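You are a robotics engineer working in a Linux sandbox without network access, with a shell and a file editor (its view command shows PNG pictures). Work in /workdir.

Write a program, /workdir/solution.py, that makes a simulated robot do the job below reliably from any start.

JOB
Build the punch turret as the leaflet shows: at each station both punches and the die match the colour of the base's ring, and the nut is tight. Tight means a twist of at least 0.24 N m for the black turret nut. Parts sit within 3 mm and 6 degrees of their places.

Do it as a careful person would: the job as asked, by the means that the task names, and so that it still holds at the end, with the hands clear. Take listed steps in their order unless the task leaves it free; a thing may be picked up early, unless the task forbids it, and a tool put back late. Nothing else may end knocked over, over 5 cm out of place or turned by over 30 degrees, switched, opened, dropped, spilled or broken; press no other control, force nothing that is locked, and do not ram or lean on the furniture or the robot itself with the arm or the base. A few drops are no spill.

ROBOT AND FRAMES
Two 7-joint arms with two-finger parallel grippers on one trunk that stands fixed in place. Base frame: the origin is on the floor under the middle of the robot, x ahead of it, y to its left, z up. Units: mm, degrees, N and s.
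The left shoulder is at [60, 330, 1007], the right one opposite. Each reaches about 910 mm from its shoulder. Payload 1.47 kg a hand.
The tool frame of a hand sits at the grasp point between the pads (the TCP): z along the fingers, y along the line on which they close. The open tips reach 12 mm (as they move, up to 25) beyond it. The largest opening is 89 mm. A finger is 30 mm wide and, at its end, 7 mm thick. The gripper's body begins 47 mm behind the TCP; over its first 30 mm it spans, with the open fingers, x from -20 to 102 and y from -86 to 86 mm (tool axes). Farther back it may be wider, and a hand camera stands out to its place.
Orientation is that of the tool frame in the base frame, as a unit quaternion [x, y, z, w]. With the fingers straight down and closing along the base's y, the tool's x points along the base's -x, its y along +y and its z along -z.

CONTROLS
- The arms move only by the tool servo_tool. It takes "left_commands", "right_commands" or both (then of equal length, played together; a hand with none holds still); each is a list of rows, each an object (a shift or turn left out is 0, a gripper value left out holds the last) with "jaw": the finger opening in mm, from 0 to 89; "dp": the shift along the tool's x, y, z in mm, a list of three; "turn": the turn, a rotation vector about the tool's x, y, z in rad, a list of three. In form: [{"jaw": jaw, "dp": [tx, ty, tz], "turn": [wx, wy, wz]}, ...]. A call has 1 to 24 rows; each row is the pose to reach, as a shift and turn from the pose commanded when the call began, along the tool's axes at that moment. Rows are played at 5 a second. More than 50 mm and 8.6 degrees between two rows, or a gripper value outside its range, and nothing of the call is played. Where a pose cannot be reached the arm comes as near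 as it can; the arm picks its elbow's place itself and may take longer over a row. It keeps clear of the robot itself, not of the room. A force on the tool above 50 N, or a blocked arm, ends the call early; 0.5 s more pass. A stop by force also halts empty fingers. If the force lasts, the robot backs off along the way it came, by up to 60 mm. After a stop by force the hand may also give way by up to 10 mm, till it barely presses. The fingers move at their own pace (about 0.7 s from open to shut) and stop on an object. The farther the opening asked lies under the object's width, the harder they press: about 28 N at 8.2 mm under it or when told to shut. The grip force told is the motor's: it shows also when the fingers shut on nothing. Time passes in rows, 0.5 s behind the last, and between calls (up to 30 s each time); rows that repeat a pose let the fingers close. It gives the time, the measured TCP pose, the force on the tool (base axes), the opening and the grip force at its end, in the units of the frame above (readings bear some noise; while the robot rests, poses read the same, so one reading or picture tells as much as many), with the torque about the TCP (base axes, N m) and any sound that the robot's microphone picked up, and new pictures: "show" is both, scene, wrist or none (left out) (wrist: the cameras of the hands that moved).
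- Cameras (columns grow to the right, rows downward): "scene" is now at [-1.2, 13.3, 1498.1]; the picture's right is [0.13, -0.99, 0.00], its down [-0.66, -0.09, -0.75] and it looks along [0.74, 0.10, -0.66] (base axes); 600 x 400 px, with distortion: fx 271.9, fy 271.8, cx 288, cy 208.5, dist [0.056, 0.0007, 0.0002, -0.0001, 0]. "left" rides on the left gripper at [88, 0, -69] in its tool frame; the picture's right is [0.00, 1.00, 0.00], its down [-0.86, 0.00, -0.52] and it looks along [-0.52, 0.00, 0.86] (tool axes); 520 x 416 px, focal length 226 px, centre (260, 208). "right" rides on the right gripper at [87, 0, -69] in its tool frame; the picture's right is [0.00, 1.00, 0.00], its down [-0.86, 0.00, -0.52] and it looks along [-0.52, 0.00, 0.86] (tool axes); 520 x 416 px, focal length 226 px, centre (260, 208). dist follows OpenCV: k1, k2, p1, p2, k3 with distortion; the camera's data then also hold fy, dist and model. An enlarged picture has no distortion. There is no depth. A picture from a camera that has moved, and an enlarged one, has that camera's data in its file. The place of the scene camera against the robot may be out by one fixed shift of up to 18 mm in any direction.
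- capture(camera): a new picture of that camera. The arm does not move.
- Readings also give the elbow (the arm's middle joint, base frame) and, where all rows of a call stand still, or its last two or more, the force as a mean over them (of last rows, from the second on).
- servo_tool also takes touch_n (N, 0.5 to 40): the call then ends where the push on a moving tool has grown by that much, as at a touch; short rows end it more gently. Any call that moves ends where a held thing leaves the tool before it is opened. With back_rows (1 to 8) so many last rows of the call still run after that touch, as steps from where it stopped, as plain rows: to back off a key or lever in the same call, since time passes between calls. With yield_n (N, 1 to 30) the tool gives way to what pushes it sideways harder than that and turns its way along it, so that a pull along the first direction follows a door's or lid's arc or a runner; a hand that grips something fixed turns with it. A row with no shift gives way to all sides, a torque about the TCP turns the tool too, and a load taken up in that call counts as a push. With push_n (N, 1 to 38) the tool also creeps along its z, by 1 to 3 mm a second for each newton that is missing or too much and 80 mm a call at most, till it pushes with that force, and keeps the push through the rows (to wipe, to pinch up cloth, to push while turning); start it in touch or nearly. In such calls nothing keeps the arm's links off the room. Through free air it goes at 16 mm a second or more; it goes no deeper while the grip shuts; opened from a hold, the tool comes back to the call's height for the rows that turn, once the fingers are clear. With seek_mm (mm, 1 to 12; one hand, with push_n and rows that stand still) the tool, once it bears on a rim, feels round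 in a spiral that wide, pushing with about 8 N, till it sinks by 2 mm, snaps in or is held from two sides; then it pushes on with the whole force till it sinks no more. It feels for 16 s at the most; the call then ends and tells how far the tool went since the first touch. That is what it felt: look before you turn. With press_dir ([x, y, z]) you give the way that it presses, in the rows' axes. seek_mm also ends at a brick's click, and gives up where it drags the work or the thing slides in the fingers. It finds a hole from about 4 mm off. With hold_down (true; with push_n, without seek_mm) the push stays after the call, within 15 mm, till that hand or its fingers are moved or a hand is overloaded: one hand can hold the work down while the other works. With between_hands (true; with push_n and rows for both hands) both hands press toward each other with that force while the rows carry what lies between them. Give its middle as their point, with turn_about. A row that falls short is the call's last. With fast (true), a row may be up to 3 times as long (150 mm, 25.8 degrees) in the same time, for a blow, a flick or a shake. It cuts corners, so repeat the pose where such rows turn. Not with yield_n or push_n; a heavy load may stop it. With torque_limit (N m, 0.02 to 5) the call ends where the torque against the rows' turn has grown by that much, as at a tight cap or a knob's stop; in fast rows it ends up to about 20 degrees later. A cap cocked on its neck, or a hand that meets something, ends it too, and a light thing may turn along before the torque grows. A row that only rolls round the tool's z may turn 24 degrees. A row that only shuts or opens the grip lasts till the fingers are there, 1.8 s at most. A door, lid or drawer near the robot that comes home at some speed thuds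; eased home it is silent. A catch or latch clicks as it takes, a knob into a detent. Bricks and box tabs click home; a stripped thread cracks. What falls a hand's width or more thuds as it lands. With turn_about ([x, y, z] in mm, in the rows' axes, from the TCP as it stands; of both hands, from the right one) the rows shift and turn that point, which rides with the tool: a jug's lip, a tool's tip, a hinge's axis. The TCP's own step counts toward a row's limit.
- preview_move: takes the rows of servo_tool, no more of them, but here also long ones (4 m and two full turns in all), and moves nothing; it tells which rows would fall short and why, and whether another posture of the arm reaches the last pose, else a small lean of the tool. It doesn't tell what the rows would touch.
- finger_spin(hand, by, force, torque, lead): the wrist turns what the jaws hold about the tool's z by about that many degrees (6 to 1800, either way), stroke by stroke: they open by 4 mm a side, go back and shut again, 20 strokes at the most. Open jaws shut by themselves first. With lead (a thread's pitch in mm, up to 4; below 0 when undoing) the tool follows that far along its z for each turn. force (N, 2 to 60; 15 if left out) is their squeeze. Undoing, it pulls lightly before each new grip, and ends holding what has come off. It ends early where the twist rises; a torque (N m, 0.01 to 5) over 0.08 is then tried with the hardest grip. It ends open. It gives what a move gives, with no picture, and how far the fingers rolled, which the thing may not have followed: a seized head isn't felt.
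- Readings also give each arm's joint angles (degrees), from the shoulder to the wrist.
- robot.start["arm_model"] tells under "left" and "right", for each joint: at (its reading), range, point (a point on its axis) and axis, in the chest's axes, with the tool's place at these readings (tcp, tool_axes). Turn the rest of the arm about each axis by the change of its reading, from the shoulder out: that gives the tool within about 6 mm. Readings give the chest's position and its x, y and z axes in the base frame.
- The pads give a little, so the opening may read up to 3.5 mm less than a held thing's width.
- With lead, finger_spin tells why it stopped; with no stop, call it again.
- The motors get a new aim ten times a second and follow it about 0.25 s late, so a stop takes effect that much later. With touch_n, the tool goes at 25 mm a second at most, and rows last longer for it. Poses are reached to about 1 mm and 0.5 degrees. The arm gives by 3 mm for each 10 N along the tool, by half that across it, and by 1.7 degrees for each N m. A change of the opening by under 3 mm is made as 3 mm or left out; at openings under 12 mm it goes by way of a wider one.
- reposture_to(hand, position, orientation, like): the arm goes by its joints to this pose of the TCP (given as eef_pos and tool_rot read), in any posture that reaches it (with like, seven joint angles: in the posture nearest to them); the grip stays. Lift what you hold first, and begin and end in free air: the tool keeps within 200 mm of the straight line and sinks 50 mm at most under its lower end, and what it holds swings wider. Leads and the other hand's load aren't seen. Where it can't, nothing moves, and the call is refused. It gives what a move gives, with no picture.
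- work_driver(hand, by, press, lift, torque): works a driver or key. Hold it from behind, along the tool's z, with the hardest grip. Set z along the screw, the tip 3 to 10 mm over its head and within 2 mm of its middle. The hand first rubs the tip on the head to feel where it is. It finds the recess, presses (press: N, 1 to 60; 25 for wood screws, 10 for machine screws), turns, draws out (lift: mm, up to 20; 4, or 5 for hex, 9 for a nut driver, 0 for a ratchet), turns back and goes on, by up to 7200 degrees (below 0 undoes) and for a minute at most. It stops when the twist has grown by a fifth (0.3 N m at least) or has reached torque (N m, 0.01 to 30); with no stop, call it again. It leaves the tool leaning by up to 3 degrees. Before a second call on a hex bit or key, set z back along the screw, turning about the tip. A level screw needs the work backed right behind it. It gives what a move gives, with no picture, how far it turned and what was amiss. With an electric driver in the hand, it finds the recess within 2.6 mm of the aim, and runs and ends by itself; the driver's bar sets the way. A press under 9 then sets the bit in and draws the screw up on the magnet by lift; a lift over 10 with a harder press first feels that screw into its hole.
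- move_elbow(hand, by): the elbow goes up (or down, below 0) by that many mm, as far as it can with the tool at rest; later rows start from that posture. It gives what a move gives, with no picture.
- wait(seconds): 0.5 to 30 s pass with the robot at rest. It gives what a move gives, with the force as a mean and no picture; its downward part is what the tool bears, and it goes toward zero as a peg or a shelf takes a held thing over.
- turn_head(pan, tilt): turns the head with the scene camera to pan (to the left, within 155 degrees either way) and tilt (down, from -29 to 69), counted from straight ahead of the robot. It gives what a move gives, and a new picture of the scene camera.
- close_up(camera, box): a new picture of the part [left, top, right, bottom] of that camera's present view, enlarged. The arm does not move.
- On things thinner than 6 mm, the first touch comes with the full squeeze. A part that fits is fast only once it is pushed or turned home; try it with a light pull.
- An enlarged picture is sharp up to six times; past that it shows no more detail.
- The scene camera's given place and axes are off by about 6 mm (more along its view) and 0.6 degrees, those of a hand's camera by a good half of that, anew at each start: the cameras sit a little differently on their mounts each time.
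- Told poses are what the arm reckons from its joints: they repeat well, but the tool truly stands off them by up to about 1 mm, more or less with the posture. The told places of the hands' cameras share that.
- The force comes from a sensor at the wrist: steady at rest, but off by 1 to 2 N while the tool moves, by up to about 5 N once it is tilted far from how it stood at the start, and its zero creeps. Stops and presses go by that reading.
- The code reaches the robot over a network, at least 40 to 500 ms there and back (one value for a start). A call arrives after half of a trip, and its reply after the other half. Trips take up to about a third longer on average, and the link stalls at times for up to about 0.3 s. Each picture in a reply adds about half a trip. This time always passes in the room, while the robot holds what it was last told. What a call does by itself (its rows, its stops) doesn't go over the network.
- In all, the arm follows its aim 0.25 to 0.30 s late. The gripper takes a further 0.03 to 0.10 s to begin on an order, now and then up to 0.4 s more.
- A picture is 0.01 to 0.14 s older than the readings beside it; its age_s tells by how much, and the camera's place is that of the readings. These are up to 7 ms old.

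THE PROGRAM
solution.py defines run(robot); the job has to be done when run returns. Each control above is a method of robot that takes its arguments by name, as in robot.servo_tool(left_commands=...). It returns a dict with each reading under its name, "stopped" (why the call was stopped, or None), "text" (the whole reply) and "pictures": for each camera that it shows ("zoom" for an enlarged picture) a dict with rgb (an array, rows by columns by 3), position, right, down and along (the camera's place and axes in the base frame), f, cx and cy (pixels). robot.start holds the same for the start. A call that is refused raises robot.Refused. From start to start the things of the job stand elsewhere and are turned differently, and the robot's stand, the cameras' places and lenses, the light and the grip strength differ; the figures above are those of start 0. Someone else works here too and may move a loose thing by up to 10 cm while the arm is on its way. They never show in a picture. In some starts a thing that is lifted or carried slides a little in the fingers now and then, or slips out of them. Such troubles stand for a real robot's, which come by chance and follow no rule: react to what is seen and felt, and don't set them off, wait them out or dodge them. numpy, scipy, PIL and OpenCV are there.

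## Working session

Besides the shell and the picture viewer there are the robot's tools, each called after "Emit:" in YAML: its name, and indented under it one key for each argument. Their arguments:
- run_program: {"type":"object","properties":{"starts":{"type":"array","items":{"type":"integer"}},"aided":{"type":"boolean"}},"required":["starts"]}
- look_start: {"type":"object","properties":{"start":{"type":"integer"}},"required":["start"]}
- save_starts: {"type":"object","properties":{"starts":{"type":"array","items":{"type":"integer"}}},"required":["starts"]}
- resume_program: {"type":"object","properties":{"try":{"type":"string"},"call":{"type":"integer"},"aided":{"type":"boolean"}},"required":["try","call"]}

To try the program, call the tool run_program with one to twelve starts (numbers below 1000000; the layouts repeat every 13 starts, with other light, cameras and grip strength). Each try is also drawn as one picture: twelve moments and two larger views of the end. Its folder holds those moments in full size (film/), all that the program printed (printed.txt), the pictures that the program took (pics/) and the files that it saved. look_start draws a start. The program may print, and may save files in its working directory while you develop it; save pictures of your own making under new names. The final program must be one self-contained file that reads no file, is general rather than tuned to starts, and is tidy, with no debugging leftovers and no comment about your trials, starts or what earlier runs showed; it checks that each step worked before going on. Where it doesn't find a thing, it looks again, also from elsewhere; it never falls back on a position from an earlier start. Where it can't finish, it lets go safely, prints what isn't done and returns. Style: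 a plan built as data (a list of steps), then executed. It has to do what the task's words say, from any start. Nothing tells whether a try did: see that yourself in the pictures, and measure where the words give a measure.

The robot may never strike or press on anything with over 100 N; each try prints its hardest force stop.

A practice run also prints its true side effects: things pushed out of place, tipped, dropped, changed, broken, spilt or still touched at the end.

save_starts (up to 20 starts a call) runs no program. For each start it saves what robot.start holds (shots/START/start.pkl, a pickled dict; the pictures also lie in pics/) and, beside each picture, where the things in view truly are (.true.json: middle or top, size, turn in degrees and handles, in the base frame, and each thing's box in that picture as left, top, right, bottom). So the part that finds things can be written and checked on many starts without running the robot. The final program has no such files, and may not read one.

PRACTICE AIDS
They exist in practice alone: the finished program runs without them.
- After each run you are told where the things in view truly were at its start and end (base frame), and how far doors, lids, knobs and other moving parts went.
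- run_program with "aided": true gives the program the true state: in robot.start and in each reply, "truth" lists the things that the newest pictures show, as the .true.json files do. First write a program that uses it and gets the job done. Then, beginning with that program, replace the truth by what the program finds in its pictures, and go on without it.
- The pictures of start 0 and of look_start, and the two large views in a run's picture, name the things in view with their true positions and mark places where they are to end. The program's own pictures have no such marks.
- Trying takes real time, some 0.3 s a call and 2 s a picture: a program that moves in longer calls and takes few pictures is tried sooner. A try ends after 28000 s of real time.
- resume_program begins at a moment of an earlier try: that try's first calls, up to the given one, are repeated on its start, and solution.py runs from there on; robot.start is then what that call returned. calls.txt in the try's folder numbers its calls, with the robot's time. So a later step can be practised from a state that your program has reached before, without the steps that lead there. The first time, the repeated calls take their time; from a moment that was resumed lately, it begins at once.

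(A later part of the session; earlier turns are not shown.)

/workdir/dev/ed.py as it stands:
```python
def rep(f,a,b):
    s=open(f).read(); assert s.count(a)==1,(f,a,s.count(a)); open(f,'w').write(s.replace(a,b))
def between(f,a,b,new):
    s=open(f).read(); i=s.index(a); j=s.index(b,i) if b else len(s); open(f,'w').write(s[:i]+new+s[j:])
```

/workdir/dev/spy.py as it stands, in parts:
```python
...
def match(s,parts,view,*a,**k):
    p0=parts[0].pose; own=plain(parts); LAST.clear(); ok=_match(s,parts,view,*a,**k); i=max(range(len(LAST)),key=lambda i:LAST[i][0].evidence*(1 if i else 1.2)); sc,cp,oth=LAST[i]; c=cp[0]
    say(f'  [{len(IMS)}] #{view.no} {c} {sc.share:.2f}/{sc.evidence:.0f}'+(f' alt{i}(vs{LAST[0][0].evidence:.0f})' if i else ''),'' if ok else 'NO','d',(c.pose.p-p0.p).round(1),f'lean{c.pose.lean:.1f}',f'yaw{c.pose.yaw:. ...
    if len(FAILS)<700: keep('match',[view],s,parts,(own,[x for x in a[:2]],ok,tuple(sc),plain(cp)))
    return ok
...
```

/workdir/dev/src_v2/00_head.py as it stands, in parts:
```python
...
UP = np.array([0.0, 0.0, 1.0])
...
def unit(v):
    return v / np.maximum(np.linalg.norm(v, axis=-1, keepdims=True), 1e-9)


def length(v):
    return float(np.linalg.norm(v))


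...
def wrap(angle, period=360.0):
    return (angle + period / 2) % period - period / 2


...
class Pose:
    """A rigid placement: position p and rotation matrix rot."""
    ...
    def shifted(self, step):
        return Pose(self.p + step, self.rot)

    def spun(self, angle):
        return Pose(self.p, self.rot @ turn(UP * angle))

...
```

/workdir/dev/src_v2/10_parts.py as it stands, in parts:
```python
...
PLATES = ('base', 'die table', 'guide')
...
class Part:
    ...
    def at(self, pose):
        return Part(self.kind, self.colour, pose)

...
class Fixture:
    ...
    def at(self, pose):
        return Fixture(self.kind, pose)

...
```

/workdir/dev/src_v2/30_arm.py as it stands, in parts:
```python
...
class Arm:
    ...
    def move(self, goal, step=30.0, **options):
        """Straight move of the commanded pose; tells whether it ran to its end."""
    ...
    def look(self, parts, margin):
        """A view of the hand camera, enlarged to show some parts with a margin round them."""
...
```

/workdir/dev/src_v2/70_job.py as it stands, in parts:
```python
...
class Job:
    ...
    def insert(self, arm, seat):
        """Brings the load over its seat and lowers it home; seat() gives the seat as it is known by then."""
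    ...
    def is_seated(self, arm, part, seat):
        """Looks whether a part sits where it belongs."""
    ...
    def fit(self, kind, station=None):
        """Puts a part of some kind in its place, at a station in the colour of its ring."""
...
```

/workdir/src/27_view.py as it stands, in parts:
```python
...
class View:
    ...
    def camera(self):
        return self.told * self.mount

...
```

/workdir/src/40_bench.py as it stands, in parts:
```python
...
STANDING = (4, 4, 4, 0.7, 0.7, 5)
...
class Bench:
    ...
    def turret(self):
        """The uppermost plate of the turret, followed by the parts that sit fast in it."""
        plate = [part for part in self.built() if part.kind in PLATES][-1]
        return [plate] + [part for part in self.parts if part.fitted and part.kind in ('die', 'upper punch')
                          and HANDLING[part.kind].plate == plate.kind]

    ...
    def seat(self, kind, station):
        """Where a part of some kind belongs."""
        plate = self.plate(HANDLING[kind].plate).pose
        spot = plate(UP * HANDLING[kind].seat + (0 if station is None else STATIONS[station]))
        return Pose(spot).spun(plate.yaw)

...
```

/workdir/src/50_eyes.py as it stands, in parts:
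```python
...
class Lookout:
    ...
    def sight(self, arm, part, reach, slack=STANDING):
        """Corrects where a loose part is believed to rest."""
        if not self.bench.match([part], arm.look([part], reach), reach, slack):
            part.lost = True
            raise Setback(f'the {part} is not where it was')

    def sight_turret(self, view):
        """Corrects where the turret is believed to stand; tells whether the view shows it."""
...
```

```bash
cd /workdir; cat src/70_job.py src/90_run.py; cat dev/spy.py dev/mk.sh
```

```text
NUT_PITCH, NUT_TORQUE = 1.5, 0.35


class Job:
    """The actions of the plan.  Each checks its result and raises a Setback where it must be repeated."""

    def __init__(self, robot):
        self.robot, self.bench = robot, Bench()
        self.arms = [Arm(robot, side) for side in ('left', 'right')]
        self.lookout, self.planner = Lookout(robot, self.bench, self.arms), Planner(self.bench, self.arms)
        self.colours, self.chosen = None, {}

    def calibrate(self, side):
        self.lookout.calibrate(next(arm for arm in self.arms if arm.side == side))

    def survey(self):
        self.lookout.survey()

    def read_rings(self):
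        self.find_turret()
        self.colours = self.lookout.ring_colours()

    def withdraw(self):
        self.lookout.park()

    def find_turret(self):
        """Looks for the turret if it has been moved."""
        plate = self.bench.turret()[0]
        if plate.lost:
            before = plate.pose
            self.lookout.search(plate)
            plate.pose = Pose([*plate.pose.p[:2], before.p[2]]).spun(plate.pose.yaw)
            self.bench.carry_along([plate], before)

    def place_base(self):
        """Slides the base by its post to where both hands reach all stations."""
        base = self.bench.base
        self.find_turret()
        for _ in range(5):
            step, twist = (BASE_PLACE.p - base.pose.p) * [1, 1, 0], wrap(BASE_PLACE.yaw - base.pose.yaw, 90)
            if length(step) < 15 and abs(twist) < 5:
                base.pose = Pose(base.pose.p).spun(BASE_PLACE.yaw - twist)
                return
            for share in (1, 0.5):
                goal = base.pose.shifted(step * share).spun(twist * share)
                pick = self.planner.transfer(base, self.planner.picks(base, base.pose), goal, 0, [0])
                if pick:
                    break
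            else:
                raise Setback('no hand can get at the post')
            arm = self.grip(base, pick)
            height, unloaded = arm.aim.p[2], arm.force[2]
            for _ in range(6):
                missing = 11 - (unloaded - arm.force[2])
                if abs(missing) > 1.5:
                    arm.shift(UP * missing / 4)
            arm.move(Pose([*goal.p[:2], base.pose.p[2]]).spun(goal.yaw) * base.pose.inverse() * arm.aim, step=4)
            arm.shift(UP * (height - arm.aim.p[2]))
            self.release(arm)
            base.pose = Pose([*base.pose.p[:2], BENCH_HEIGHT]).spun(base.pose.yaw)
            self.lookout.sight(arm, base, 20, ON_LEVEL)
        raise Setback('the base does not stay in its place')

    def grip(self, part, pick):
        """Closes a hand on a part, looking at it on the way and again just before; gives the arm."""
        arm, planned = pick.arm, part.pose
        slack = STANDING if part.pose.lean < 5 else TUMBLED
        self.lookout.park(but=arm)
        arm.set_jaw(pick.jaw)
        columns, rear = self.bench.columns(), rear_of(pick.tool) * (pick.tool.rot[2, 0] > 0)
        above = [pick.tool.shifted(UP * 55 + rear * back) for back in (35, 15, 0)]
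        arm.travel(arm.first_usable(above, columns), columns, pick.posture)
        arm.rest()
        self.lookout.sight(arm, part, 20, slack)
        if length(part.pose.p - planned.p) > 8:
            raise Setback(f'the {part} has shifted')
        part.fumbles += 1
        arm.move((part.pose * pick.hold).shifted(UP * 25))
        if part.lies:
            arm.rest()
            self.lookout.sight(arm, part, 12, slack)
            arm.settle((part.pose * pick.hold).shifted(UP * 22), within=0.8)
        arm.move(arm.aim.shifted(UP * ((part.pose * pick.hold).p[2] - arm.pose.p[2])), touch_n=6)
        self.lookout.sight(arm, part, 12, slack)
        if arm.settle(part.pose * pick.hold, within=0.8) > 3:
            raise Setback(f'something is in the way of the hand at the {part}')
        arm.set_jaw(0)
        if abs(arm.width - pick.width) > 4:
            part.lost = True
            raise Setback(f'the hand did not close on the {part}')
        grasp = arm.pose.inverse() * part.pose
        centred = grasp.shifted([0, -grasp(UP * pick.hold(PAD_MIDDLE)[2])[1], 0])
        arm.load, arm.grasp, arm.load_width, part.fumbles = part, centred, arm.width, 0
        return arm

    def lift(self, arm):
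        """Lifts the load straight out of whatever it is in or on, and checks that it has come along."""
        part = arm.load
        for _ in range(3):
            if not arm.shift(UP * (self.bench.lift_needed(part, part.pose) + 18), step=12):
                raise Setback(f'the {part} is stuck')
            arm.rest()
            self.lookout.sight_load(arm, arm.look([part], 15))
            if not self.bench.lift_needed(part, part.pose.shifted(UP * -10)):
                return

    def lower(self, arm, height):
        """Lowers the load until its foot is at a height or bears on something; gives how far it stays over it."""
        for _ in range(2):
            if arm.shift(UP * (height - arm.load.pose.p[2]), step=4, touch_n=6) or arm.load.pose.p[2] < height + 4.5:
                break
        return arm.load.pose.p[2] - height

    def release(self, arm):
        """Opens the hand and draws it back."""
        arm.load = None
        arm.set_jaw(arm.width + 8)
        rear = rear_of(arm.pose) * (arm.pose.rot[2, 0] > 0)
        arm.shift(UP * 12 + rear * 12)
        arm.shift(UP * 35 + rear * 35)
        arm.rest()

    def set_aside(self, arm, rest=None):
        """Sets the load down on free bench."""
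        part, hold = arm.load, arm.grasp.inverse()
        for pose in chain([rest] if rest else [], self.planner.rests(part)):
            place = self.planner.place(arm, part, hold, arm.width, pose, 6)
            if place:
                arm.travel(pose.spun(place.spin).shifted(UP * 30) * hold, self.bench.columns(part), place.posture)
                self.lower(arm, pose.p[2] - 4)
                self.release(arm)
                part.lost = True
                return
        raise Setback(f'there is no room to set the {part} down')

    def shove(self, part):
        """Pushes a part that no hand can grip into the open."""
        shove = self.planner.shove(part)
        if not shove:
            part.lost, part.fumbles = True, 0
            raise Setback(f'no hand can get at the {part}')
        arm = shove.arm
        self.lookout.park(but=arm)
        arm.set_jaw(0)
        arm.travel(shove.tool.shifted(UP * 60), self.bench.columns(), shove.posture)
        arm.move(shove.tool.shifted(UP * 30))
        arm.settle(shove.tool.shifted(UP * 25), within=0.8)
        part.lost, part.fumbles = True, 0
        if not arm.shift(UP * -25, step=4, touch_n=5):
            arm.shift(UP * 2)
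        start = arm.pose.p
        arm.shift(shove.stroke, step=4, touch_n=10)
        part.pose = part.pose.shifted(arm.pose.p - start)
        arm.shift(UP * 60 - unit(shove.stroke) * 5, step=12)

    def fetch(self, part, seat):
        """Picks a part up for its seat, first moving it to a better place or attitude if need be; gives the arm."""
        for _ in range(4):
            if part.lost:
                self.lookout.search(part)
            picks = list(self.planner.picks(part, part.pose, 0.5 + 2.5 * part.fumbles))
            pick = self.planner.transfer(part, picks, seat, HANDLING[part.kind].fall)
            pick, rest = (pick, None) if pick else self.planner.relay(part, picks, seat) or (None, None)
            if not pick:
                self.shove(part)
                continue
            arm = self.grip(part, pick)
            self.lift(arm)
            if not rest:
                return arm
            self.set_aside(arm, rest)
        raise Setback(f'the {part} does not come to rest where it can be taken')

    def insert(self, arm, seat):
        """Brings the load over its seat and lowers it home; seat() gives the seat as it is known by then."""
        bench, part = self.bench, arm.load
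        fall = HANDLING[part.kind].fall
        place = self.planner.place(arm, part, arm.grasp.inverse(), arm.width, seat(), fall)
        if not place:
            self.set_aside(arm)
            raise Setback(f'the {part} cannot be fitted as it was held')
        entry = bench.lift_needed(part, seat())

        def tool(height):
            return seat().spun(place.spin).shifted(UP * height) * arm.grasp.inverse()

        def take_aim():
            arm.rest()
            view = arm.look([bench.turret()[0], part], 12)
            return self.lookout.sight_load(arm, view), self.lookout.sight_turret(view)

        hover, columns = tool(entry + HOVER + 8), bench.columns(part)
        if part.kind in PLATES:
            stages = [tool(15).shifted(rear_of(hover) * back) for back in (175, 200)]
            stages += [stage.shifted(UP * 60) for stage in stages]
        else:
            stages = [hover.shifted(rear_of(hover) * back + UP * up) for back, up in ((55, 10), (20, 20))]
        arm.travel(arm.first_usable([*stages, hover], columns), columns, place.posture)
        if not take_aim()[1]:
            bench.turret()[0].lost = True
            raise Setback('the turret is not where it was')
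        if part.kind in PLATES:
            arm.travel(tool(entry + HOVER + 5), bench.columns(part), place.posture)
        for again in range(3):
            arm.move(tool(entry + HOVER))
            for _ in range(3):
                if not take_aim()[0]:
                    self.set_aside(arm)
                    raise Setback(f'the {part} cannot be made out in the hand')
                miss = length((tool(0)(arm.grasp.p) - part.pose.p)[:2])
                arm.settle(tool(entry + 5), arm.grasp.p)
                if miss < 1.5:
                    break
            drop = self.planner.shortfall(part, tool(0), arm.width) if fall else 0
            if drop > fall:
                self.set_aside(arm)
                raise Setback(f'the {part} has slid too far in the hand')
            if self.seat_load(arm, seat().p[2], drop, entry, again):
                return
            self.lift(arm)
        raise Setback(f'the {part} does not go into its seat')

    def seat_load(self, arm, height, drop, entry, again):
        """Lowers the load to some drop over its seat, feeling for the hole if need be; tells whether it is in."""
        part, spare = arm.load, 0 if drop else 3
        enough = height + max(min(drop + 2.5, entry - 3), 4)
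        self.lower(arm, height + drop - spare)
        if part.pose.p[2] > enough:
            arm.servo(3 * [{}], push_n=10, seek_mm=4, press_dir=list(-arm.pose.rot[2]))
            arm.aim = arm.pose
        arm.rest()
        seen = self.lookout.sight_load(arm, arm.look([part], 12))
        return (seen or again) and part.pose.p[2] < enough + 1 and part.pose.lean < 10

    def square_load(self, arm, yaw):
        """Turns a plate that is held on the post until its stations line up with those below."""
        part = arm.load
        for _ in range(3):
            twist = wrap(yaw - part.pose.yaw, 90)
            if abs(twist) < 0.4:
                return
            height = part.pose.p[2]
            arm.shift(UP * 4)
            arm.move(part.pose.spun(twist) * part.pose.inverse() * arm.aim)
            self.lower(arm, height - 2)
            self.lookout.sight_load(arm, arm.look([part], 12))

    def is_seated(self, arm, part, seat):
        """Looks whether a part sits where it belongs."""
        view = arm.look([part, self.bench.turret()[0]], 10)
        self.lookout.sight_turret(view)
        if not self.bench.match([part], view, 10, STANDING):
            part.lost = True
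            return False
        miss, twist = part.pose.p - seat().p, wrap(part.pose.yaw - seat().yaw, 90)
        if length(miss[:2]) > 2.5 or abs(miss[2]) > 3 or part.pose.lean > 5 or part.kind in PLATES and abs(twist) > 1.2:
            return False
        part.pose = seat().spun(twist) if part.kind in PLATES else seat()
        return True

    def fit(self, kind, station=None):
        """Puts a part of some kind in its place, at a station in the colour of its ring."""
        colour = None if station is None else self.colours[station]
        spares = [part for part in self.bench.parts if (part.kind, part.colour) == (kind, colour) and not part.fitted]
        part = self.chosen.setdefault((kind, station), min(spares, key=lambda part: (part.lost, part.pose.p[1])))
        seat = partial(self.bench.seat, kind, station)
        self.find_turret()
        arm = next((arm for arm in self.arms if arm.load), None)
        if not arm and part.lost:
            self.lookout.search(part)
        if not arm and length(part.pose.p - seat().p) < 4:
            viewer = self.lookout.go_and_see(part.pose(UP * part.height))
            part.fitted = bool(viewer) and self.is_seated(viewer, part, seat)
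        if not part.fitted:
            arm = arm or self.fetch(part, seat())
            self.insert(arm, seat)
            if kind in PLATES:
                self.square_load(arm, seat().yaw)
            self.release(arm)
            part.pose = Pose([*part.pose.p[:2], seat().p[2]], part.pose.rot)
            part.fitted = self.is_seated(arm, part, seat)
        if not part.fitted:
            raise Setback(f'the {part} does not sit right')

    def tighten(self):
        """Spins the nut down onto the guide until it takes the torque, with the pads clear of the guide's hub."""
        bench, nut, guide = self.bench, self.bench.plate('nut'), self.bench.plate('guide')
        self.find_turret()

        def tool(arm):
            return Pose(guide.pose(UP * (guide.height + 32)), attitude(bearing(guide.pose.p - arm.kin.shoulder), 0))
        arm = min(self.arms, key=lambda arm: arm.posture(tool(arm), bench.columns())[1])
        self.lookout.park(but=arm)
        arm.set_jaw(55)
        aside = rear_of(tool(arm)) * 55 + UP * 25
        arm.travel(tool(arm).shifted(aside), bench.columns())
        arm.rest()
        if not self.lookout.sight_turret(arm.look([guide], 12)):
            guide.lost = True
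            raise Setback('the turret is not where it was')
        arm.move(tool(arm).shifted(UP * 25))
        for _ in range(5):
            arm.move(tool(arm), touch_n=6)
            arm.settle(tool(arm))
            arm.note(self.robot.finger_spin(hand=arm.side, by=900, force=20, torque=NUT_TORQUE))
            arm.aim = arm.pose
            if arm.stopped:
                break
        tight = 'torque' in arm.stopped
        arm.set_jaw(55)
        nut.pose = down = guide.pose * Pose(UP * guide.height)
        seen = bench.match([nut], arm.look([nut], 10), 0, ON_AXIS)
        arm.shift(UP * 25)
        if not (tight and seen and length(nut.pose.p - down.p) < 3):
            nut.pose = bench.seat('nut', None)
            raise Setback('the nut is not down tight')

    def recover(self):
        """Brings the hands into free air after a setback."""
        for arm in self.arms:
            if length(arm.pose.p - arm.home().p) < 15:
                continue
            arm.rest()
            if arm.load is self.bench.base:
                self.release(arm)
            elif arm.load:
                self.lift(arm)
            else:
                arm.set_jaw(min(arm.width + 8, 89))
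                arm.shift(UP * 45, touch_n=10)

    def let_go(self):
        """Sets down whatever is held, and clears the hands."""
        for arm in self.arms:
            if arm.load:
                self.set_aside(arm)
        self.withdraw()
Step = namedtuple('Step', 'title action arguments', defaults=[()])
STATION_NAMES = ('far left', 'near left', 'near right', 'far right')
ATTEMPTS = 8


def at_stations(kind, order):
    return [Step(f'fit the {kind} at the {STATION_NAMES[station]}', Job.fit, (kind, station)) for station in order]


PLAN = [
    Step('calibrate the right hand camera', Job.calibrate, ('right',)),
    Step('calibrate the left hand camera', Job.calibrate, ('left',)),
    Step('find the parts', Job.survey),
    Step('bring the base within reach', Job.place_base),
    Step('read the colours of the rings', Job.read_rings),
    *at_stations('lower punch', (3, 1, 2, 0)),
    Step('fit the die table', Job.fit, ('die table',)),
    *at_stations('die', (3, 1, 2, 0)),
    Step('fit the spacer', Job.fit, ('spacer',)),
    Step('fit the guide', Job.fit, ('guide',)),
    Step('put the nut on', Job.fit, ('nut',)),
    Step('tighten the nut', Job.tighten),
    *at_stations('upper punch', (0, 3, 1, 2)),
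    Step('withdraw the hands', Job.withdraw),
]


def attempt(job, action, *arguments):
    """Carries an action out; tells whether it worked."""
    try:
        action(job, *arguments)
        return True
    except (Setback, job.robot.Refused) as setback:
        print(f'Setback: {setback}')
        return False


def carry_out(job, step):
    for _ in range(ATTEMPTS):
        if attempt(job, step.action, *step.arguments):
            return True
        attempt(job, Job.recover)
    return False


def run(robot):
    job = Job(robot)
    for number, step in enumerate(PLAN):
        if not carry_out(job, step):
            attempt(job, Job.let_go)
            print('Not done:', '; '.join(step.title for step in PLAN[number:]))
            return
    print('The turret is built.')
# development wrapper: logs, overlays, state for resuming
import pickle,time,traceback,base64,zlib
STATE=None
STOP=99
NAMES={'turret base':'base','silver die table':'die table','blue punch guide':'guide','brass turret spacer':'spacer'}
LOGF=[]; MOVES=[]; IMS=[]; FAILS=[]; SPY=None
def say(*a): LOGF.append(' '.join(str(x) for x in a))
def true_parts(T):
    for t in T or []:
        n=t['name']; k,c=(NAMES[n],None) if n in NAMES else ('nut',None) if 'nut' in n else (n.split(' ',1)[-1],n.split()[0])
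        yield k,c,t
def err(part):
    C=[t for k,c,t in true_parts(SPY.truth) if (k,c)==(part.kind,part.colour)]
    if not C: return ''
    t=min(C,key=lambda t:length(t['centre']-part.middle))
    return f"err{(part.middle-t['centre']).round(1)} tilt{t['tilt']}"+(f" dyaw{wrap(part.pose.yaw-t['yaw'],90):.1f}" if part.kind in PLATES else '')
class Spy:
    def __init__(s,r): s.r=r; s.start=r.start; s.Refused=r.Refused; s.n=0; s.t=0; s.q={}; s.truth=None
    def __getattr__(s,n):
        def f(**k):
            s.n+=1
            try: r=getattr(s.r,n)(**k)
            except s.Refused as e: s.n-=1; say('   refused',n,str(e)[:80],np.round(s.q.get(k.get('hand'),0)),np.round(k.get('like',0))); raise
            if n=='reposture_to':
                q=np.array(r[k['hand']+'_joint angles']); q0=s.q.get(k['hand'],q)
                MOVES.append(f"#{s.n} {k['hand']} dt{r['time']-s.t:.1f} way{abs(q-q0).max():.0f} off{abs(q-k['like']).max():.0f} {np.round(q0)} -> {np.round(k['like'])} got {np.round(q)} at {np.round(k['position'])} {r['stopped']} | "+' '.join(l for l in r['text'].split('head pan')[-1].split('\n')[1:] if not l.startswith('truth'))[:200])
                if abs(q-k['like']).max()>12: say('   OFF',MOVES[-1])
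            for h in('left','right'):
                if h+'_joint angles' in r: s.q[h]=np.array(r[h+'_joint angles'])
            s.t=r.get('time',s.t)
            if 'truth' in r and n in('capture','close_up'): s.truth=r['truth']
            side=k.get('hand') or ('left' if 'left_commands' in k else 'right'); extra=r['text'].split('head pan')[-1].split('\n')[1:] if n in('finger_spin','servo_tool') else []
            extra=[l for l in extra if l.strip() and not l.startswith(('truth','picture','pics'))]
            if r.get('stopped') or n=='finger_spin' or 'seek_mm' in k or 'sound' in r['text']: say(f'   #{s.n} {n}',np.round(r[side+'_eef_pos'],1),'F',r[side+'_contact_force'],'w',r[side+'_gripper_width'],(r['stopped'] or '')[:70],' | '.join(extra)[:260] if n=='finger_spin' or 'seek_mm' in k or 'sound' in r['text'] else '')
            return r
        return f
_vi=View.__init__
def vi(s,picture,mount,reduce=1.0,tool=None,jaw=0): _vi(s,picture,mount,reduce,tool,jaw); s.raw=(picture,reduce,tool,jaw); s.no=SPY.n if SPY else 0
View.__init__=vi
def overlay(v,parts,others,text):
    W,H=390,312; rgb=v.raw[0]['rgb']; s=W/v.size[0]; im=np.zeros((H,W,3),np.uint8); r=cv2.resize(rgb[...,::-1],(W,int(W*rgb.shape[0]/rgb.shape[1])),interpolation=cv2.INTER_AREA)[:H]; im[:len(r)]=r
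    P,pl,w,f=v.measure(parts,others,.9)
    if len(P):
        miss=(pl*(P-v.camera.p)).sum(1); g=max(.3,.5*v.pixel_size(parts[0].middle))
        for u,ok in zip((v.project(P)+.5)*s-.5,(f>.5)&(abs(miss)<1.5*g)): cv2.circle(im,(int(u[0]*8),int(u[1]*8)),7,(0,255,255) if ok else (255,60,0),-1,cv2.LINE_AA,3)
    cv2.putText(im,text,(4,14),0,.45,(0,0,0),3); cv2.putText(im,text,(4,14),0,.45,(255,255,255),1); IMS.append(cv2.imencode('.jpg',im)[1])
def small(pic): return dict(pic,rgb=cv2.imencode('.jpg',pic['rgb'],[1,95,cv2.IMWRITE_JPEG_SAMPLING_FACTOR,cv2.IMWRITE_JPEG_SAMPLING_FACTOR_444])[1])
def plain(parts): return [(p.kind,p.colour,p.pose and p.pose.p,p.pose and p.pose.rot,p.fitted,p.lost) for p in parts]
def keep(tag,views,bench,parts,extra=None): FAILS.append(dict(tag=tag,no=len(IMS)-1,views=[(small(v.raw[0]),v.raw[1],v.raw[2] and (v.raw[2].p,v.raw[2].rot),v.raw[3],(v.mount.p,v.mount.rot)) for v in views],parts=plain(bench.parts),fixtures=plain(bench.fixtures),idx=[bench.parts.index(p) if p in bench.parts else None for p in parts],own=plain(parts),truth=SPY.truth,extra=extra))
_align=align; LAST=[]
def align(parts,views,others,slack,window): sc=_align(parts,views,others,slack,window); LAST.append((sc,parts,others)); del LAST[:-40]; return sc
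_match=Bench.match
def match(s,parts,view,*a,**k):
    p0=parts[0].pose; own=plain(parts); LAST.clear(); ok=_match(s,parts,view,*a,**k); i=max(range(len(LAST)),key=lambda i:LAST[i][0].evidence*(1 if i else 1.2)); sc,cp,oth=LAST[i]; c=cp[0]
    say(f'  [{len(IMS)}] #{view.no} {c} {sc.share:.2f}/{sc.evidence:.0f}'+(f' alt{i}(vs{LAST[0][0].evidence:.0f})' if i else ''),'' if ok else 'NO','d',(c.pose.p-p0.p).round(1),f'lean{c.pose.lean:.1f}',f'yaw{c.pose.yaw:.1f}' if c.kind in PLATES else '',err(c)); overlay(view,cp,oth,f'{len(IMS)} {c} {sc.share:.2f}')
    if len(FAILS)<700: keep('match',[view],s,parts,(own,[x for x in a[:2]],ok,tuple(sc),plain(cp)))
    return ok
Bench.match=match
_hunt=Bench.hunt
def hunt(s,part,views,spots,poses,reach,holder=None):
    F=_hunt(s,part,views,spots,poses,reach,holder)
    if not holder:
        say(f'  [{len(IMS)}] hunt #{SPY.n} {part}',[(round(float(a.share),2),int(a.evidence),np.int32(part.at(b).middle.round()).tolist(),round(b.lean)) for a,b in F[:2]],[(np.int32(t['centre']).tolist(),t['tilt']) for k,c,t in true_parts(SPY.truth) if (k,c)==(part.kind,part.colour)])
        g=part.at(F[0][1] if F else part.pose); overlay(most_central(views,g.middle),[g],s.things(part),f'{len(IMS)} hunt {part}')
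        if len(FAILS)<700: keep('hunt',views,s,[part],(spots,reach))
    elif not F or F[0][0].share<.6: say('  weak stock',part,F and F[0][0])
    return F
Bench.hunt=hunt
def wrapm(cls,name,after):
    f=getattr(cls,name)
    def g(s,*a,**k): r=f(s,*a,**k); after(s,r,*a,**k); return r
    setattr(cls,name,g)
wrapm(Lookout,'calibrate',lambda s,r,arm:say('  mount',arm.mount.p.round(1),turn_of(arm.mount.rot).round(2),err(s.bench.base)))
wrapm(Job,'grip',lambda s,r,part,pick:say(f'  grip {r.side} w{r.width} h{bearing(r.pose.axis):.0f} c{pick.cost:.1f}',np.degrees(r.joints).round().astype(int)))
wrapm(Job,'seat_load',lambda s,r,arm,h,drop,entry,again:say(f'  seated {r} over {arm.load.pose.p[2]-h:.1f} drop {drop:.1f} h{bearing(arm.pose.axis):.0f}'))
wrapm(Lookout,'confirm',lambda s,r,part,g:say('  confirm',r,*((part.middle.round(),f'lean{part.pose.lean:.0f} dir{bearing(part.pose.axis):.0f}',err(part)) if r else ())))
wrapm(Planner,'shove',lambda s,r,part:say('  shove',r and (r.arm.side,round(r.cost,1),r.tool.p.round(),r.tool.axis.round(2),r.stroke.round())))
wrapm(Planner,'relay',lambda s,r,part,picks,seat:say('  relay',len(picks),r and (r[1].p.round(),r[1].axis.round(2))))
wrapm(Lookout,'survey',lambda s,r:say('  fixtures',[(f.kind,f.pose.p[:2].round().tolist(),round(float(f.pose.yaw),1)) for f in s.bench.fixtures if 'block' not in f.kind]))
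wrapm(Job,'lift',lambda s,r,arm:None)
DROPS=(); GO_ON=False; PENDING=[None]; RNG=np.random.default_rng(0); SEED=0
_swing=Arm.swing
def swing(s,q,splits=5):
    if s.load and PENDING[0] is not None and s.load.kind!='base':
        d=length(s.kin.forward(q)[0]-s.pose.p)
        if d<PENDING[0]+20: PENDING[0]=max(0,PENDING[0]-d)
        else:
            f=PENDING[0]/d; PENDING[0]=None; goal=s.kin.forward(q)[0]
            if f*d>15: _swing(s,s.joints+(q-s.joints)*f)
            u=s.aim.rot.T@(goal-s.pose.p); u=unit(u)*min(45,length(u)); say('  INJECT at',s.load.pose.p.round(),(s.aim.rot@u).round()); s.aim=s.aim*Pose(u)
            s.servo([{'dp':list(u*.1),'jaw':s.width+6},{'dp':list(u*.5)},{'dp':list(u*.9)},{'dp':list(u)}]); s.set_jaw(0); s.set_jaw(0)
    _swing(s,q,splits)
Arm.swing=swing
def attempt(job,action,*arguments):
    try: action(job,*arguments); return True
    except (Setback,job.robot.Refused) as e: say(f'SETBACK #{SPY.n} t{SPY.t:.0f}',e); print('Setback',e); return False
def dump(job): return dict(parts=plain(job.bench.parts),fix=plain(job.bench.fixtures),colours=job.colours,chosen={k:job.bench.parts.index(v) for k,v in job.chosen.items()},mounts=[(m.p,m.rot) for m in [a.mount for a in job.arms]+[job.lookout.mount]],n=SPY.n)
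def restore(job,d):
    for p,(k,c,P,R,f,l) in zip(job.bench.parts,d['parts']): p.pose=None if P is None else Pose(P,R); p.fitted,p.lost=f,l
    job.bench.fixtures=[Fixture(k,Pose(P,R)) for k,c,P,R,f,l in d['fix']]; job.bench.leaflet=(job.bench.fixtures or [None])[-1]; job.colours=d['colours']; job.chosen={k:job.bench.parts[v] for k,v in d['chosen'].items()}
    job.arms[0].mount,job.arms[1].mount,job.lookout.mount=[Pose(*m) for m in d['mounts']]
ATTEMPTS=5
def hook(job,number): pass
def run(robot):
    global SPY,RNG
    RNG=np.random.default_rng(SEED+int(abs(robot.start['left_eef_pos'][0])*10))
    np.set_printoptions(suppress=True,linewidth=200); SPY=robot=Spy(robot); first=0; states={}; t0=time.time()
    if STATE:
        first,d=pickle.loads(zlib.decompress(base64.b64decode(STATE))); SPY.n=d['n']; robot.start['pictures']={s:robot.capture(camera=s)['pictures'][s] for s in('left','right')}
        if 'left_eef_pos' not in robot.start: robot.start.update({k:v for k,v in robot.wait(seconds=.5).items() if k!='pictures'})
    job=Job(robot)
    if STATE: restore(job,d)
    try:
        for number,step in list(enumerate(PLAN))[first:STOP]:
            states[number]=dump(job); say(f'== {number} {step.title} #{SPY.n} t{SPY.t:.0f} real{time.time()-t0:.0f}'); hook(job,number)
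            PENDING[0]=RNG.random()**1.3*330 if number in DROPS else None; open('log.txt','w').write('\n'.join(LOGF)+'\n')
            if not carry_out(job,step):
                print('NOT DONE',step.title); attempt(job,Job.let_go)
                if not (GO_ON and len(step.arguments)>1): break
                job.chosen[step.arguments].fitted=job.chosen[step.arguments].lost=True
        else: print('built')
    except Exception as e: say(traceback.format_exc()); print('CRASH',repr(e))
    finally:
        states['end']=states[min(STOP,len(PLAN))]=dump(job); open('log.txt','w').write('\n'.join(LOGF)+'\n'); open('moves.txt','w').write('\n'.join(MOVES)+'\n'); pickle.dump(IMS,open('ims.pkl','wb')); pickle.dump(FAILS,open('fails.pkl','wb')); pickle.dump(states,open('states.pkl','wb'))
python3 - "$@" <<'P'
import glob,sys
open('solution.py','w').write('\n\n'.join(open(f).read() for f in sorted(glob.glob('src/*.py'))+sys.argv[1:]))
P
```

```bash
cd /workdir; ls -ld --time-style=full-iso runs/* | awk '{print $7,$9}' | cut -c1-8,19- | tail -50; for r in runs/027_start3 runs/027_start4; do grep '^==' $r/log.txt | tail -3; done; ls runs/027_start3; cat dev/ed.py; df -h /workdir | tail -1
```

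```text
17:55:58 runs/002_start0
18:00:06 runs/003_start0
18:03:14 runs/004_start0
18:08:47 runs/005_start0
18:14:12 runs/006_start0
18:23:14 runs/007_start0
18:26:47 runs/008_start0
18:29:45 runs/009_start0
18:30:50 runs/010_start0
18:32:27 runs/011_start0
18:34:38 runs/012_start0
18:42:15 runs/013_start0
18:52:44 runs/014_start0
19:09:35 runs/015_start0
19:12:59 runs/016_start0
19:12:56 runs/016_start1
19:13:00 runs/016_start2
19:12:59 runs/016_start3
19:40:53 runs/017_start0
19:42:03 runs/017_start1
19:19:26 runs/017_start2
19:19:56 runs/017_start3
20:10:48 runs/018_start5
20:10:51 runs/018_start6
20:10:52 runs/018_start7
20:33:58 runs/019_start1
20:45:56 runs/020_start1
21:12:23 runs/021_start1
21:41:29 runs/022_start1
21:46:21 runs/023_start1
21:46:57 runs/024_start1
21:50:13 runs/025_start1
22:19:44 runs/026_start0
22:17:47 runs/026_start2
23:33:03 runs/027_start3
22:58:05 runs/027_start4
== 20 fit the upper punch at the near left #909 t1695 real2694
== 21 fit the upper punch at the near right #943 t1756 real2805
== 22 withdraw the hands #979 t1809 real2888
== 4 read the colours of the rings #78 t100 real142
== 5 fit the lower punch at the far right #82 t107 real151
== 6 fit the lower punch at the near left #149 t178 real268
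calls.txt
fails.pkl
film
film.png
ims.pkl
log.txt
moves.txt
pics
printed.txt
solution.py
states.pkl
def rep(f,a,b):
    s=open(f).read(); assert s.count(a)==1,(f,a,s.count(a)); open(f,'w').write(s.replace(a,b))
def between(f,a,b,new):
    s=open(f).read(); i=s.index(a); j=s.index(b,i) if b else len(s); open(f,'w').write(s[:i]+new+s[j:])
/dev/vda        252G  2.4G   79G   3% /
```

```bash
cd /workdir; cat > dev/_e.py <<'E'
import sys; sys.path.insert(0,'dev')
from ed import *
between('src/70_job.py','    def is_seated(','    def fit(','''    def is_seated(self, arm, part, seat):
        """Looks whether a part sits where it belongs; one view tells its distance less well than its direction."""
        view = arm.look([part, self.bench.turret()[0]], 10)
        self.lookout.sight_turret(view)
        home = part.at(seat().spun(wrap(part.pose.yaw - seat().yaw, 90)))
        part.pose = home.pose
        if self.bench.match([part], view, 10, STANDING):
            miss, twist = part.middle - home.middle, wrap(part.pose.yaw - seat().yaw, 90)
            aside = length(np.cross(miss, unit(part.middle - view.camera.p)))
            if aside < 2 and length(miss) < 7 and part.pose.lean < 5 and (part.kind not in PLATES or abs(twist) < 1.2):
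                part.pose = seat().spun(twist)
                return True
        part.lost = True
        return False

''')
rep('src/70_job.py','''        arm.move(arm.aim.shifted(UP * ((part.pose * pick.hold).p[2] - arm.pose.p[2])), touch_n=6)
        self.lookout.sight(arm, part, 12, slack)
''','''        arm.move(arm.aim.shifted(UP * ((part.pose * pick.hold).p[2] - arm.pose.p[2])), touch_n=6)
        if not part.lies:
            self.lookout.sight(arm, part, 12, slack)
''')
rep('dev/spy.py',"i=max(range(len(LAST)),key=lambda i:LAST[i][0].evidence*(1 if i else 1.2))","i=max(range(len(LAST)),key=lambda i:LAST[i][0].evidence+(0 if i else 20))")
E
python3 dev/_e.py; grep -n "part.pose = Pose(\[\*part.pose.p\[:2\], seat" src/70_job.py; cat dev/sim.py | head -60; cat dev/b4.py
```

```text
283:            part.pose = Pose([*part.pose.p[:2], seat().p[2]], part.pose.rot)
# kinematic dry run with perfect perception
import sys; sys.path.insert(0,'dev')
from vis import *
import time
class Refused(Exception): pass
class Fake:
    Refused=Refused
    def __init__(s,n):
        s.start=start(n); s.st={}; s.width=0; s.n=0; s.warn=[]; s.zs=[]
        for side in('left','right'):
            k=Kinematics(s.start,side); q=np.radians(s.start[side+'_joint angles']); p,R,_,_=k.forward(q); s.st[side]=[k,q,Pose(p,R),88.8]
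    def reply(s,stopped=None):
        r={'stopped':stopped,'text':''}; s.n+=1
        for side,(k,q,P,w) in s.st.items(): r.update({side+'_eef_pos':P.p,side+'_tool_rot':Rot.from_matrix(P.rot).as_quat(),side+'_joint angles':np.degrees(q),side+'_contact_force':[0,0,0],side+'_gripper_width':w})
        return r
    def wait(s,seconds): return s.reply()
    def finger_spin(s,**k): s.job.bench.plate('nut').pose.p[2]=1096; return s.reply('torque')
    def reposture_to(s,hand,position,like,orientation):
        s.st[hand][1]=np.radians(like); s.st[hand][2]=Pose(position,Rot.from_quat(orientation).as_matrix()); s.sw+=1; s.job.arms[hand=='right'].load and s.zs.append(int(position[2]-890)); return s.reply()
    def servo_tool(s,**k):
        side='left' if 'left_commands' in k else 'right'; S=s.st[side]; P0=S[2]
        for r in k[side+'_commands']:
            if 'jaw' in r: S[3]=r['jaw'] or s.width
            if 'dp' in r:
                S[2]=P0*Pose(r['dp'],turn(np.degrees(r['turn']))); q=S[1].copy()
                for it in range(30):
                    p,Rm,pts,ax=S[0].forward(q); e=np.r_[(S[2].p-p)/200,np.radians(turn_of(S[2].rot@Rm.T))]; J=np.vstack([np.cross(ax,p-pts).T/200,ax.T]); q=np.clip(q+J.T@np.linalg.solve(J@J.T+1e-3*np.eye(6),e),S[0].low,S[0].high)
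                    if length(e)<1e-3: break
                if length(e)>.005: s.warn.append('unreachable')
                if length(q-S[1])>.7: s.warn.append(f'jump {length(q-S[1]):.1f}')
                S[1]=q
        return s.reply()
def setup(n):
    R=Fake(n); R.sw=0; job=Job(R); R.job=job; B=job.bench; L=job.lookout
    T={}
    for f in glob.glob(f'shots/{n}/pics/*.true.json'):
        for t in json.load(open(f))['things']: T[tuple(t['centre'])]=t
    T=conv(T.values()); tb=[q for q in T if q.kind=='die table'][0]
    for k,d in(('guide',[170,0,0]),('spacer',[305,-40,0])):
        if not any(q.kind==k for q in T): T.append(Part(k,None,Pose(tb.pose(d),tb.pose.rot)))
    sp=[q for q in T if q.kind=='spacer'][0]; T.append(Part('nut',None,Pose(sp.pose([0,80,0]))))
    for p in B.parts:
        q=[q for q in T if (q.kind,q.colour)==(p.kind,p.colour)]
        if not q: print('missing',p); return None,None
        T.remove(q[0]); p.pose=Pose([*q[0].pose.p[:2],890+HANDLING[p.kind].stock],q[0].pose.rot)
    S=R.start; B.lay_out_fixtures(View(S['pictures']['scene'],ORIGIN)); job.colours=['red','green','red','green']
    for a in job.arms: a.look=lambda *a,**k:None; a.note(R.reply()); a.aim=a.pose
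    B.match=lambda *a,**k:True
    def search(p): p.lost=False; p.pose=R.rest or p.pose
    L.search=search; R.rest=None; sa=job.set_aside
    def set_aside(arm,rest=None): sa(arm,rest); R.rest=rest; R.info.append('relay')
    job.set_aside=set_aside; g=job.grip
    def grip(part,pick): R.width=pick.width; R.info.append(f'{pick.arm.side[0]} t{(part.pose*pick.hold).inverse().lean-180:.0f} h{bearing((part.pose*pick.hold).axis):.0f} c{pick.cost:.1f}'); return g(part,pick)
    job.grip=grip; sl=job.seat_load
    def seat_load(arm,h,drop,entry,again): R.info.append(f'h{bearing(arm.pose.axis):.0f} d{drop:.0f}'); return sl(arm,h,drop,entry,again)
    job.seat_load=seat_load
    def lower(arm,h): arm.shift(UP*(h+(3 if not HANDLING[arm.load.kind].fall else 0)-arm.load.pose.p[2])); return 0
    job.lower=lower
    return R,job
def dry(R,job,steps,show=True):
"""in-hand views: nominal test, and detection of made-up slips"""
from b2 import *
import types
B=Bench(); rng=np.random.default_rng(0)
for kind in sys.argv[1:]:
  I=[i for i in items(kind) if abs(i[2].raw_jaw-2*[s for s in i[3].shape.solids if 8.5<s[0]<19][-1][0])<4] if 0 else None
  out=[]
  for r in RUNS:
    for e in load(r):
        if e['tag']!='match' or e['own'][0][0]!=kind or not e['truth'] or tuple(e['extra'][1][1])!=(4,4,4,1.5,1.5,5): continue
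        own=part_of(e['own'][0]); T=[t for t in conv(e['truth']) if (t.kind,t.colour)==(own.kind,own.colour)]
        if not T: continue
        t=min(T,key=lambda t:length(t.middle-own.middle))
        if t.t['tilt']>1 or length(t.middle-own.middle)>40: continue
        if kind in PLATES: t.pose=Pose(t.pose.p).spun(own.pose.yaw)
        v=view_of(e['views'][0]); B.parts=[part_of(p) for i,p in enumerate(e['parts']) if i not in e['idx']]; B.fixtures=[part_of(p) for p in e['fixtures']]
        s,d=v.best_shift([t],B.things(),3.5); t.pose=t.pose.shifted(d); align([t],[v],B.things(),(2,2,.3,.3,.3,1),2); true=t.pose; tool=Pose(*e['views'][0][2])
        row=[]
        for ang,sl in ((0,0),(0,4),(0,10),(0,20),(5,0),(-5,0),(10,5),(-10,5)):
            if sl>t.height/2: continue
            pads=tool(PAD_MIDDLE); p=t.at(Pose(pads,turn(tool.rot[:,1]*ang))*Pose(-pads+UP*sl)*true)
            arm=types.SimpleNamespace(load=p,pose=tool); ok=Lookout(None,B,[]).sight_load(arm,v)
            row.append((ok,length((p.pose.p-true.p)[:2]),p.pose.p[2]-true.p[2],length(turn_of(p.pose.rot@true.rot.T)[:2])))
        out.append(row); print(r[-1],e['no'],' | '.join(f"{'' if o else 'NO '}{a:.1f} {b:.1f} {c:.0f}" for o,a,b,c in row))
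```

```bash
cd /workdir; cat > dev/_e.py <<'E'
import sys; sys.path.insert(0,'dev')
from ed import *
rep('src/70_job.py','''        view = arm.look([part, self.bench.turret()[0]], 10)
        self.lookout.sight_turret(view)
        home =''','''        view = arm.look([part.at(seat()), self.bench.turret()[0]], 10)
        self.lookout.sight_turret(view)
        home =''')
rep('src/70_job.py','''            part.pose = Pose([*part.pose.p[:2], seat().p[2]], part.pose.rot)
''','')
E
python3 dev/_e.py; echo "STOP=99" > dev/_r.py; sh dev/mk.sh dev/spy.py dev/_r.py; sed -n 60,100p dev/sim.py; time python3 dev/sim.py q 8 2>&1 | tail -30; ls shots; ls dev
```

```text
def dry(R,job,steps,show=True):
    for st in steps:
        if st.action in(Job.calibrate,Job.survey,Job.read_rings): continue
        R.info=[]; R.warn=[]; R.zs=[]; R.sw=0; t=time.time(); ok=attempt(job,st.action,*st.arguments)
        if show or not ok or R.warn or 'relay' in R.info or len(R.zs)>1 and max(R.zs[:-1])>R.zs[-1]+45 and 'table' not in st.title and 'guide' not in st.title: print(f'{st.title[-28:]:28}','' if ok else 'FAIL',R.info,set(R.warn) or '',R.sw,R.zs,f'{time.time()-t:.0f}s')
        if not ok: return False
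    return True
if __name__=='__main__':
    for n in map(int,sys.argv[2:]):
        R,job=setup(n)
        if R: job.withdraw(); print('start',n,job.bench.base.pose.p,job.bench.base.pose.yaw); dry(R,job,PLAN,sys.argv[1]=='v')
start 8 [626.  99. 890.] 9.0
Traceback (most recent call last):
  File "/workdir/dev/sim.py", line 70, in <module>
    if R: job.withdraw(); print('start',n,job.bench.base.pose.p,job.bench.base.pose.yaw); dry(R,job,PLAN,sys.argv[1]=='v')
                                                                                          ~~~^^^^^^^^^^^^^^^^^^^^^^^^^^^^^
  File "/workdir/dev/sim.py", line 63, in dry
    R.info=[]; R.warn=[]; R.zs=[]; R.sw=0; t=time.time(); ok=attempt(job,st.action,*st.arguments)
                                                             ~~~~~~~^^^^^^^^^^^^^^^^^^^^^^^^^^^^^
  File "sol", line 1797, in attempt
  File "sol", line 1708, in fit
  File "sol", line 1682, in is_seated
AttributeError: 'NoneType' object has no attribute 'camera'
0
1
10
11
12
2
3
4
5
6
7
8
9
_e.py
_r.py
a.png
aided_job.py
b.png
b2.py
b3.py
b4.py
b5.py
b6.py
b7.py
b8.py
b9.py
ba.py
c.png
data.py
e1.py
e2.py
e3.py
e4.py
ed.py
f1.py
f2.py
g1.py
grid.py
ik.py
ims.py
kin.py
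lay.py
lf.py
lib0.py
lib1.py
lib2.py
m0.png
m1.png
m1.py
m2.py
m3.py
mc.py
meas.py
mk.sh
mont.py
mounts.pkl
o0
o1
o1.txt
o2.txt
off.py
plan0.py
plan1.py
plan2.py
plan3.py
res.py
s1.py
s2.py
s3.py
s4.py
showlog.py
sim.py
spy.py
src_v1
src_v2
survey.py
t1.py
t2.py
t3.py
t_ik.py
v1.py
vis.py
x1.py
real	0m2.085s
user	0m2.202s
sys	0m0.080s
```

```bash
cd /workdir; python3 - <<'E'
import sys; sys.path.insert(0,'dev')
from ed import *
rep('dev/sim.py',"a.look=lambda *a,**k:None;","a.look=lambda *b,a=a,**k:types.SimpleNamespace(camera=a.pose*a.lens);")
rep('dev/sim.py',"import time\n","import time,types\n")
E
time python3 dev/sim.py q 8 9 2>&1 | tail -30
```

```text
start 8 [626.  99. 890.] 9.0
lower punch at the far right  ['r t-60 h-19 c11.0', 'h117 d0']  9 [216, 192, 168, 144, 119] 1s
start 9 [652.  86. 890.] -6.000000000000001
lower punch at the far right  ['r t-60 h8 c8.5', 'h112 d0']  6 [216, 184, 152, 119] 1s
fit the guide                 ['l t-45 h-27 c6.0', 'h-33 d0'] {'jump 0.8'} 10 [236, 236, 236, 236, 236, 282, 282] 1s
real	0m41.725s
user	0m41.845s
sys	0m0.047s
```

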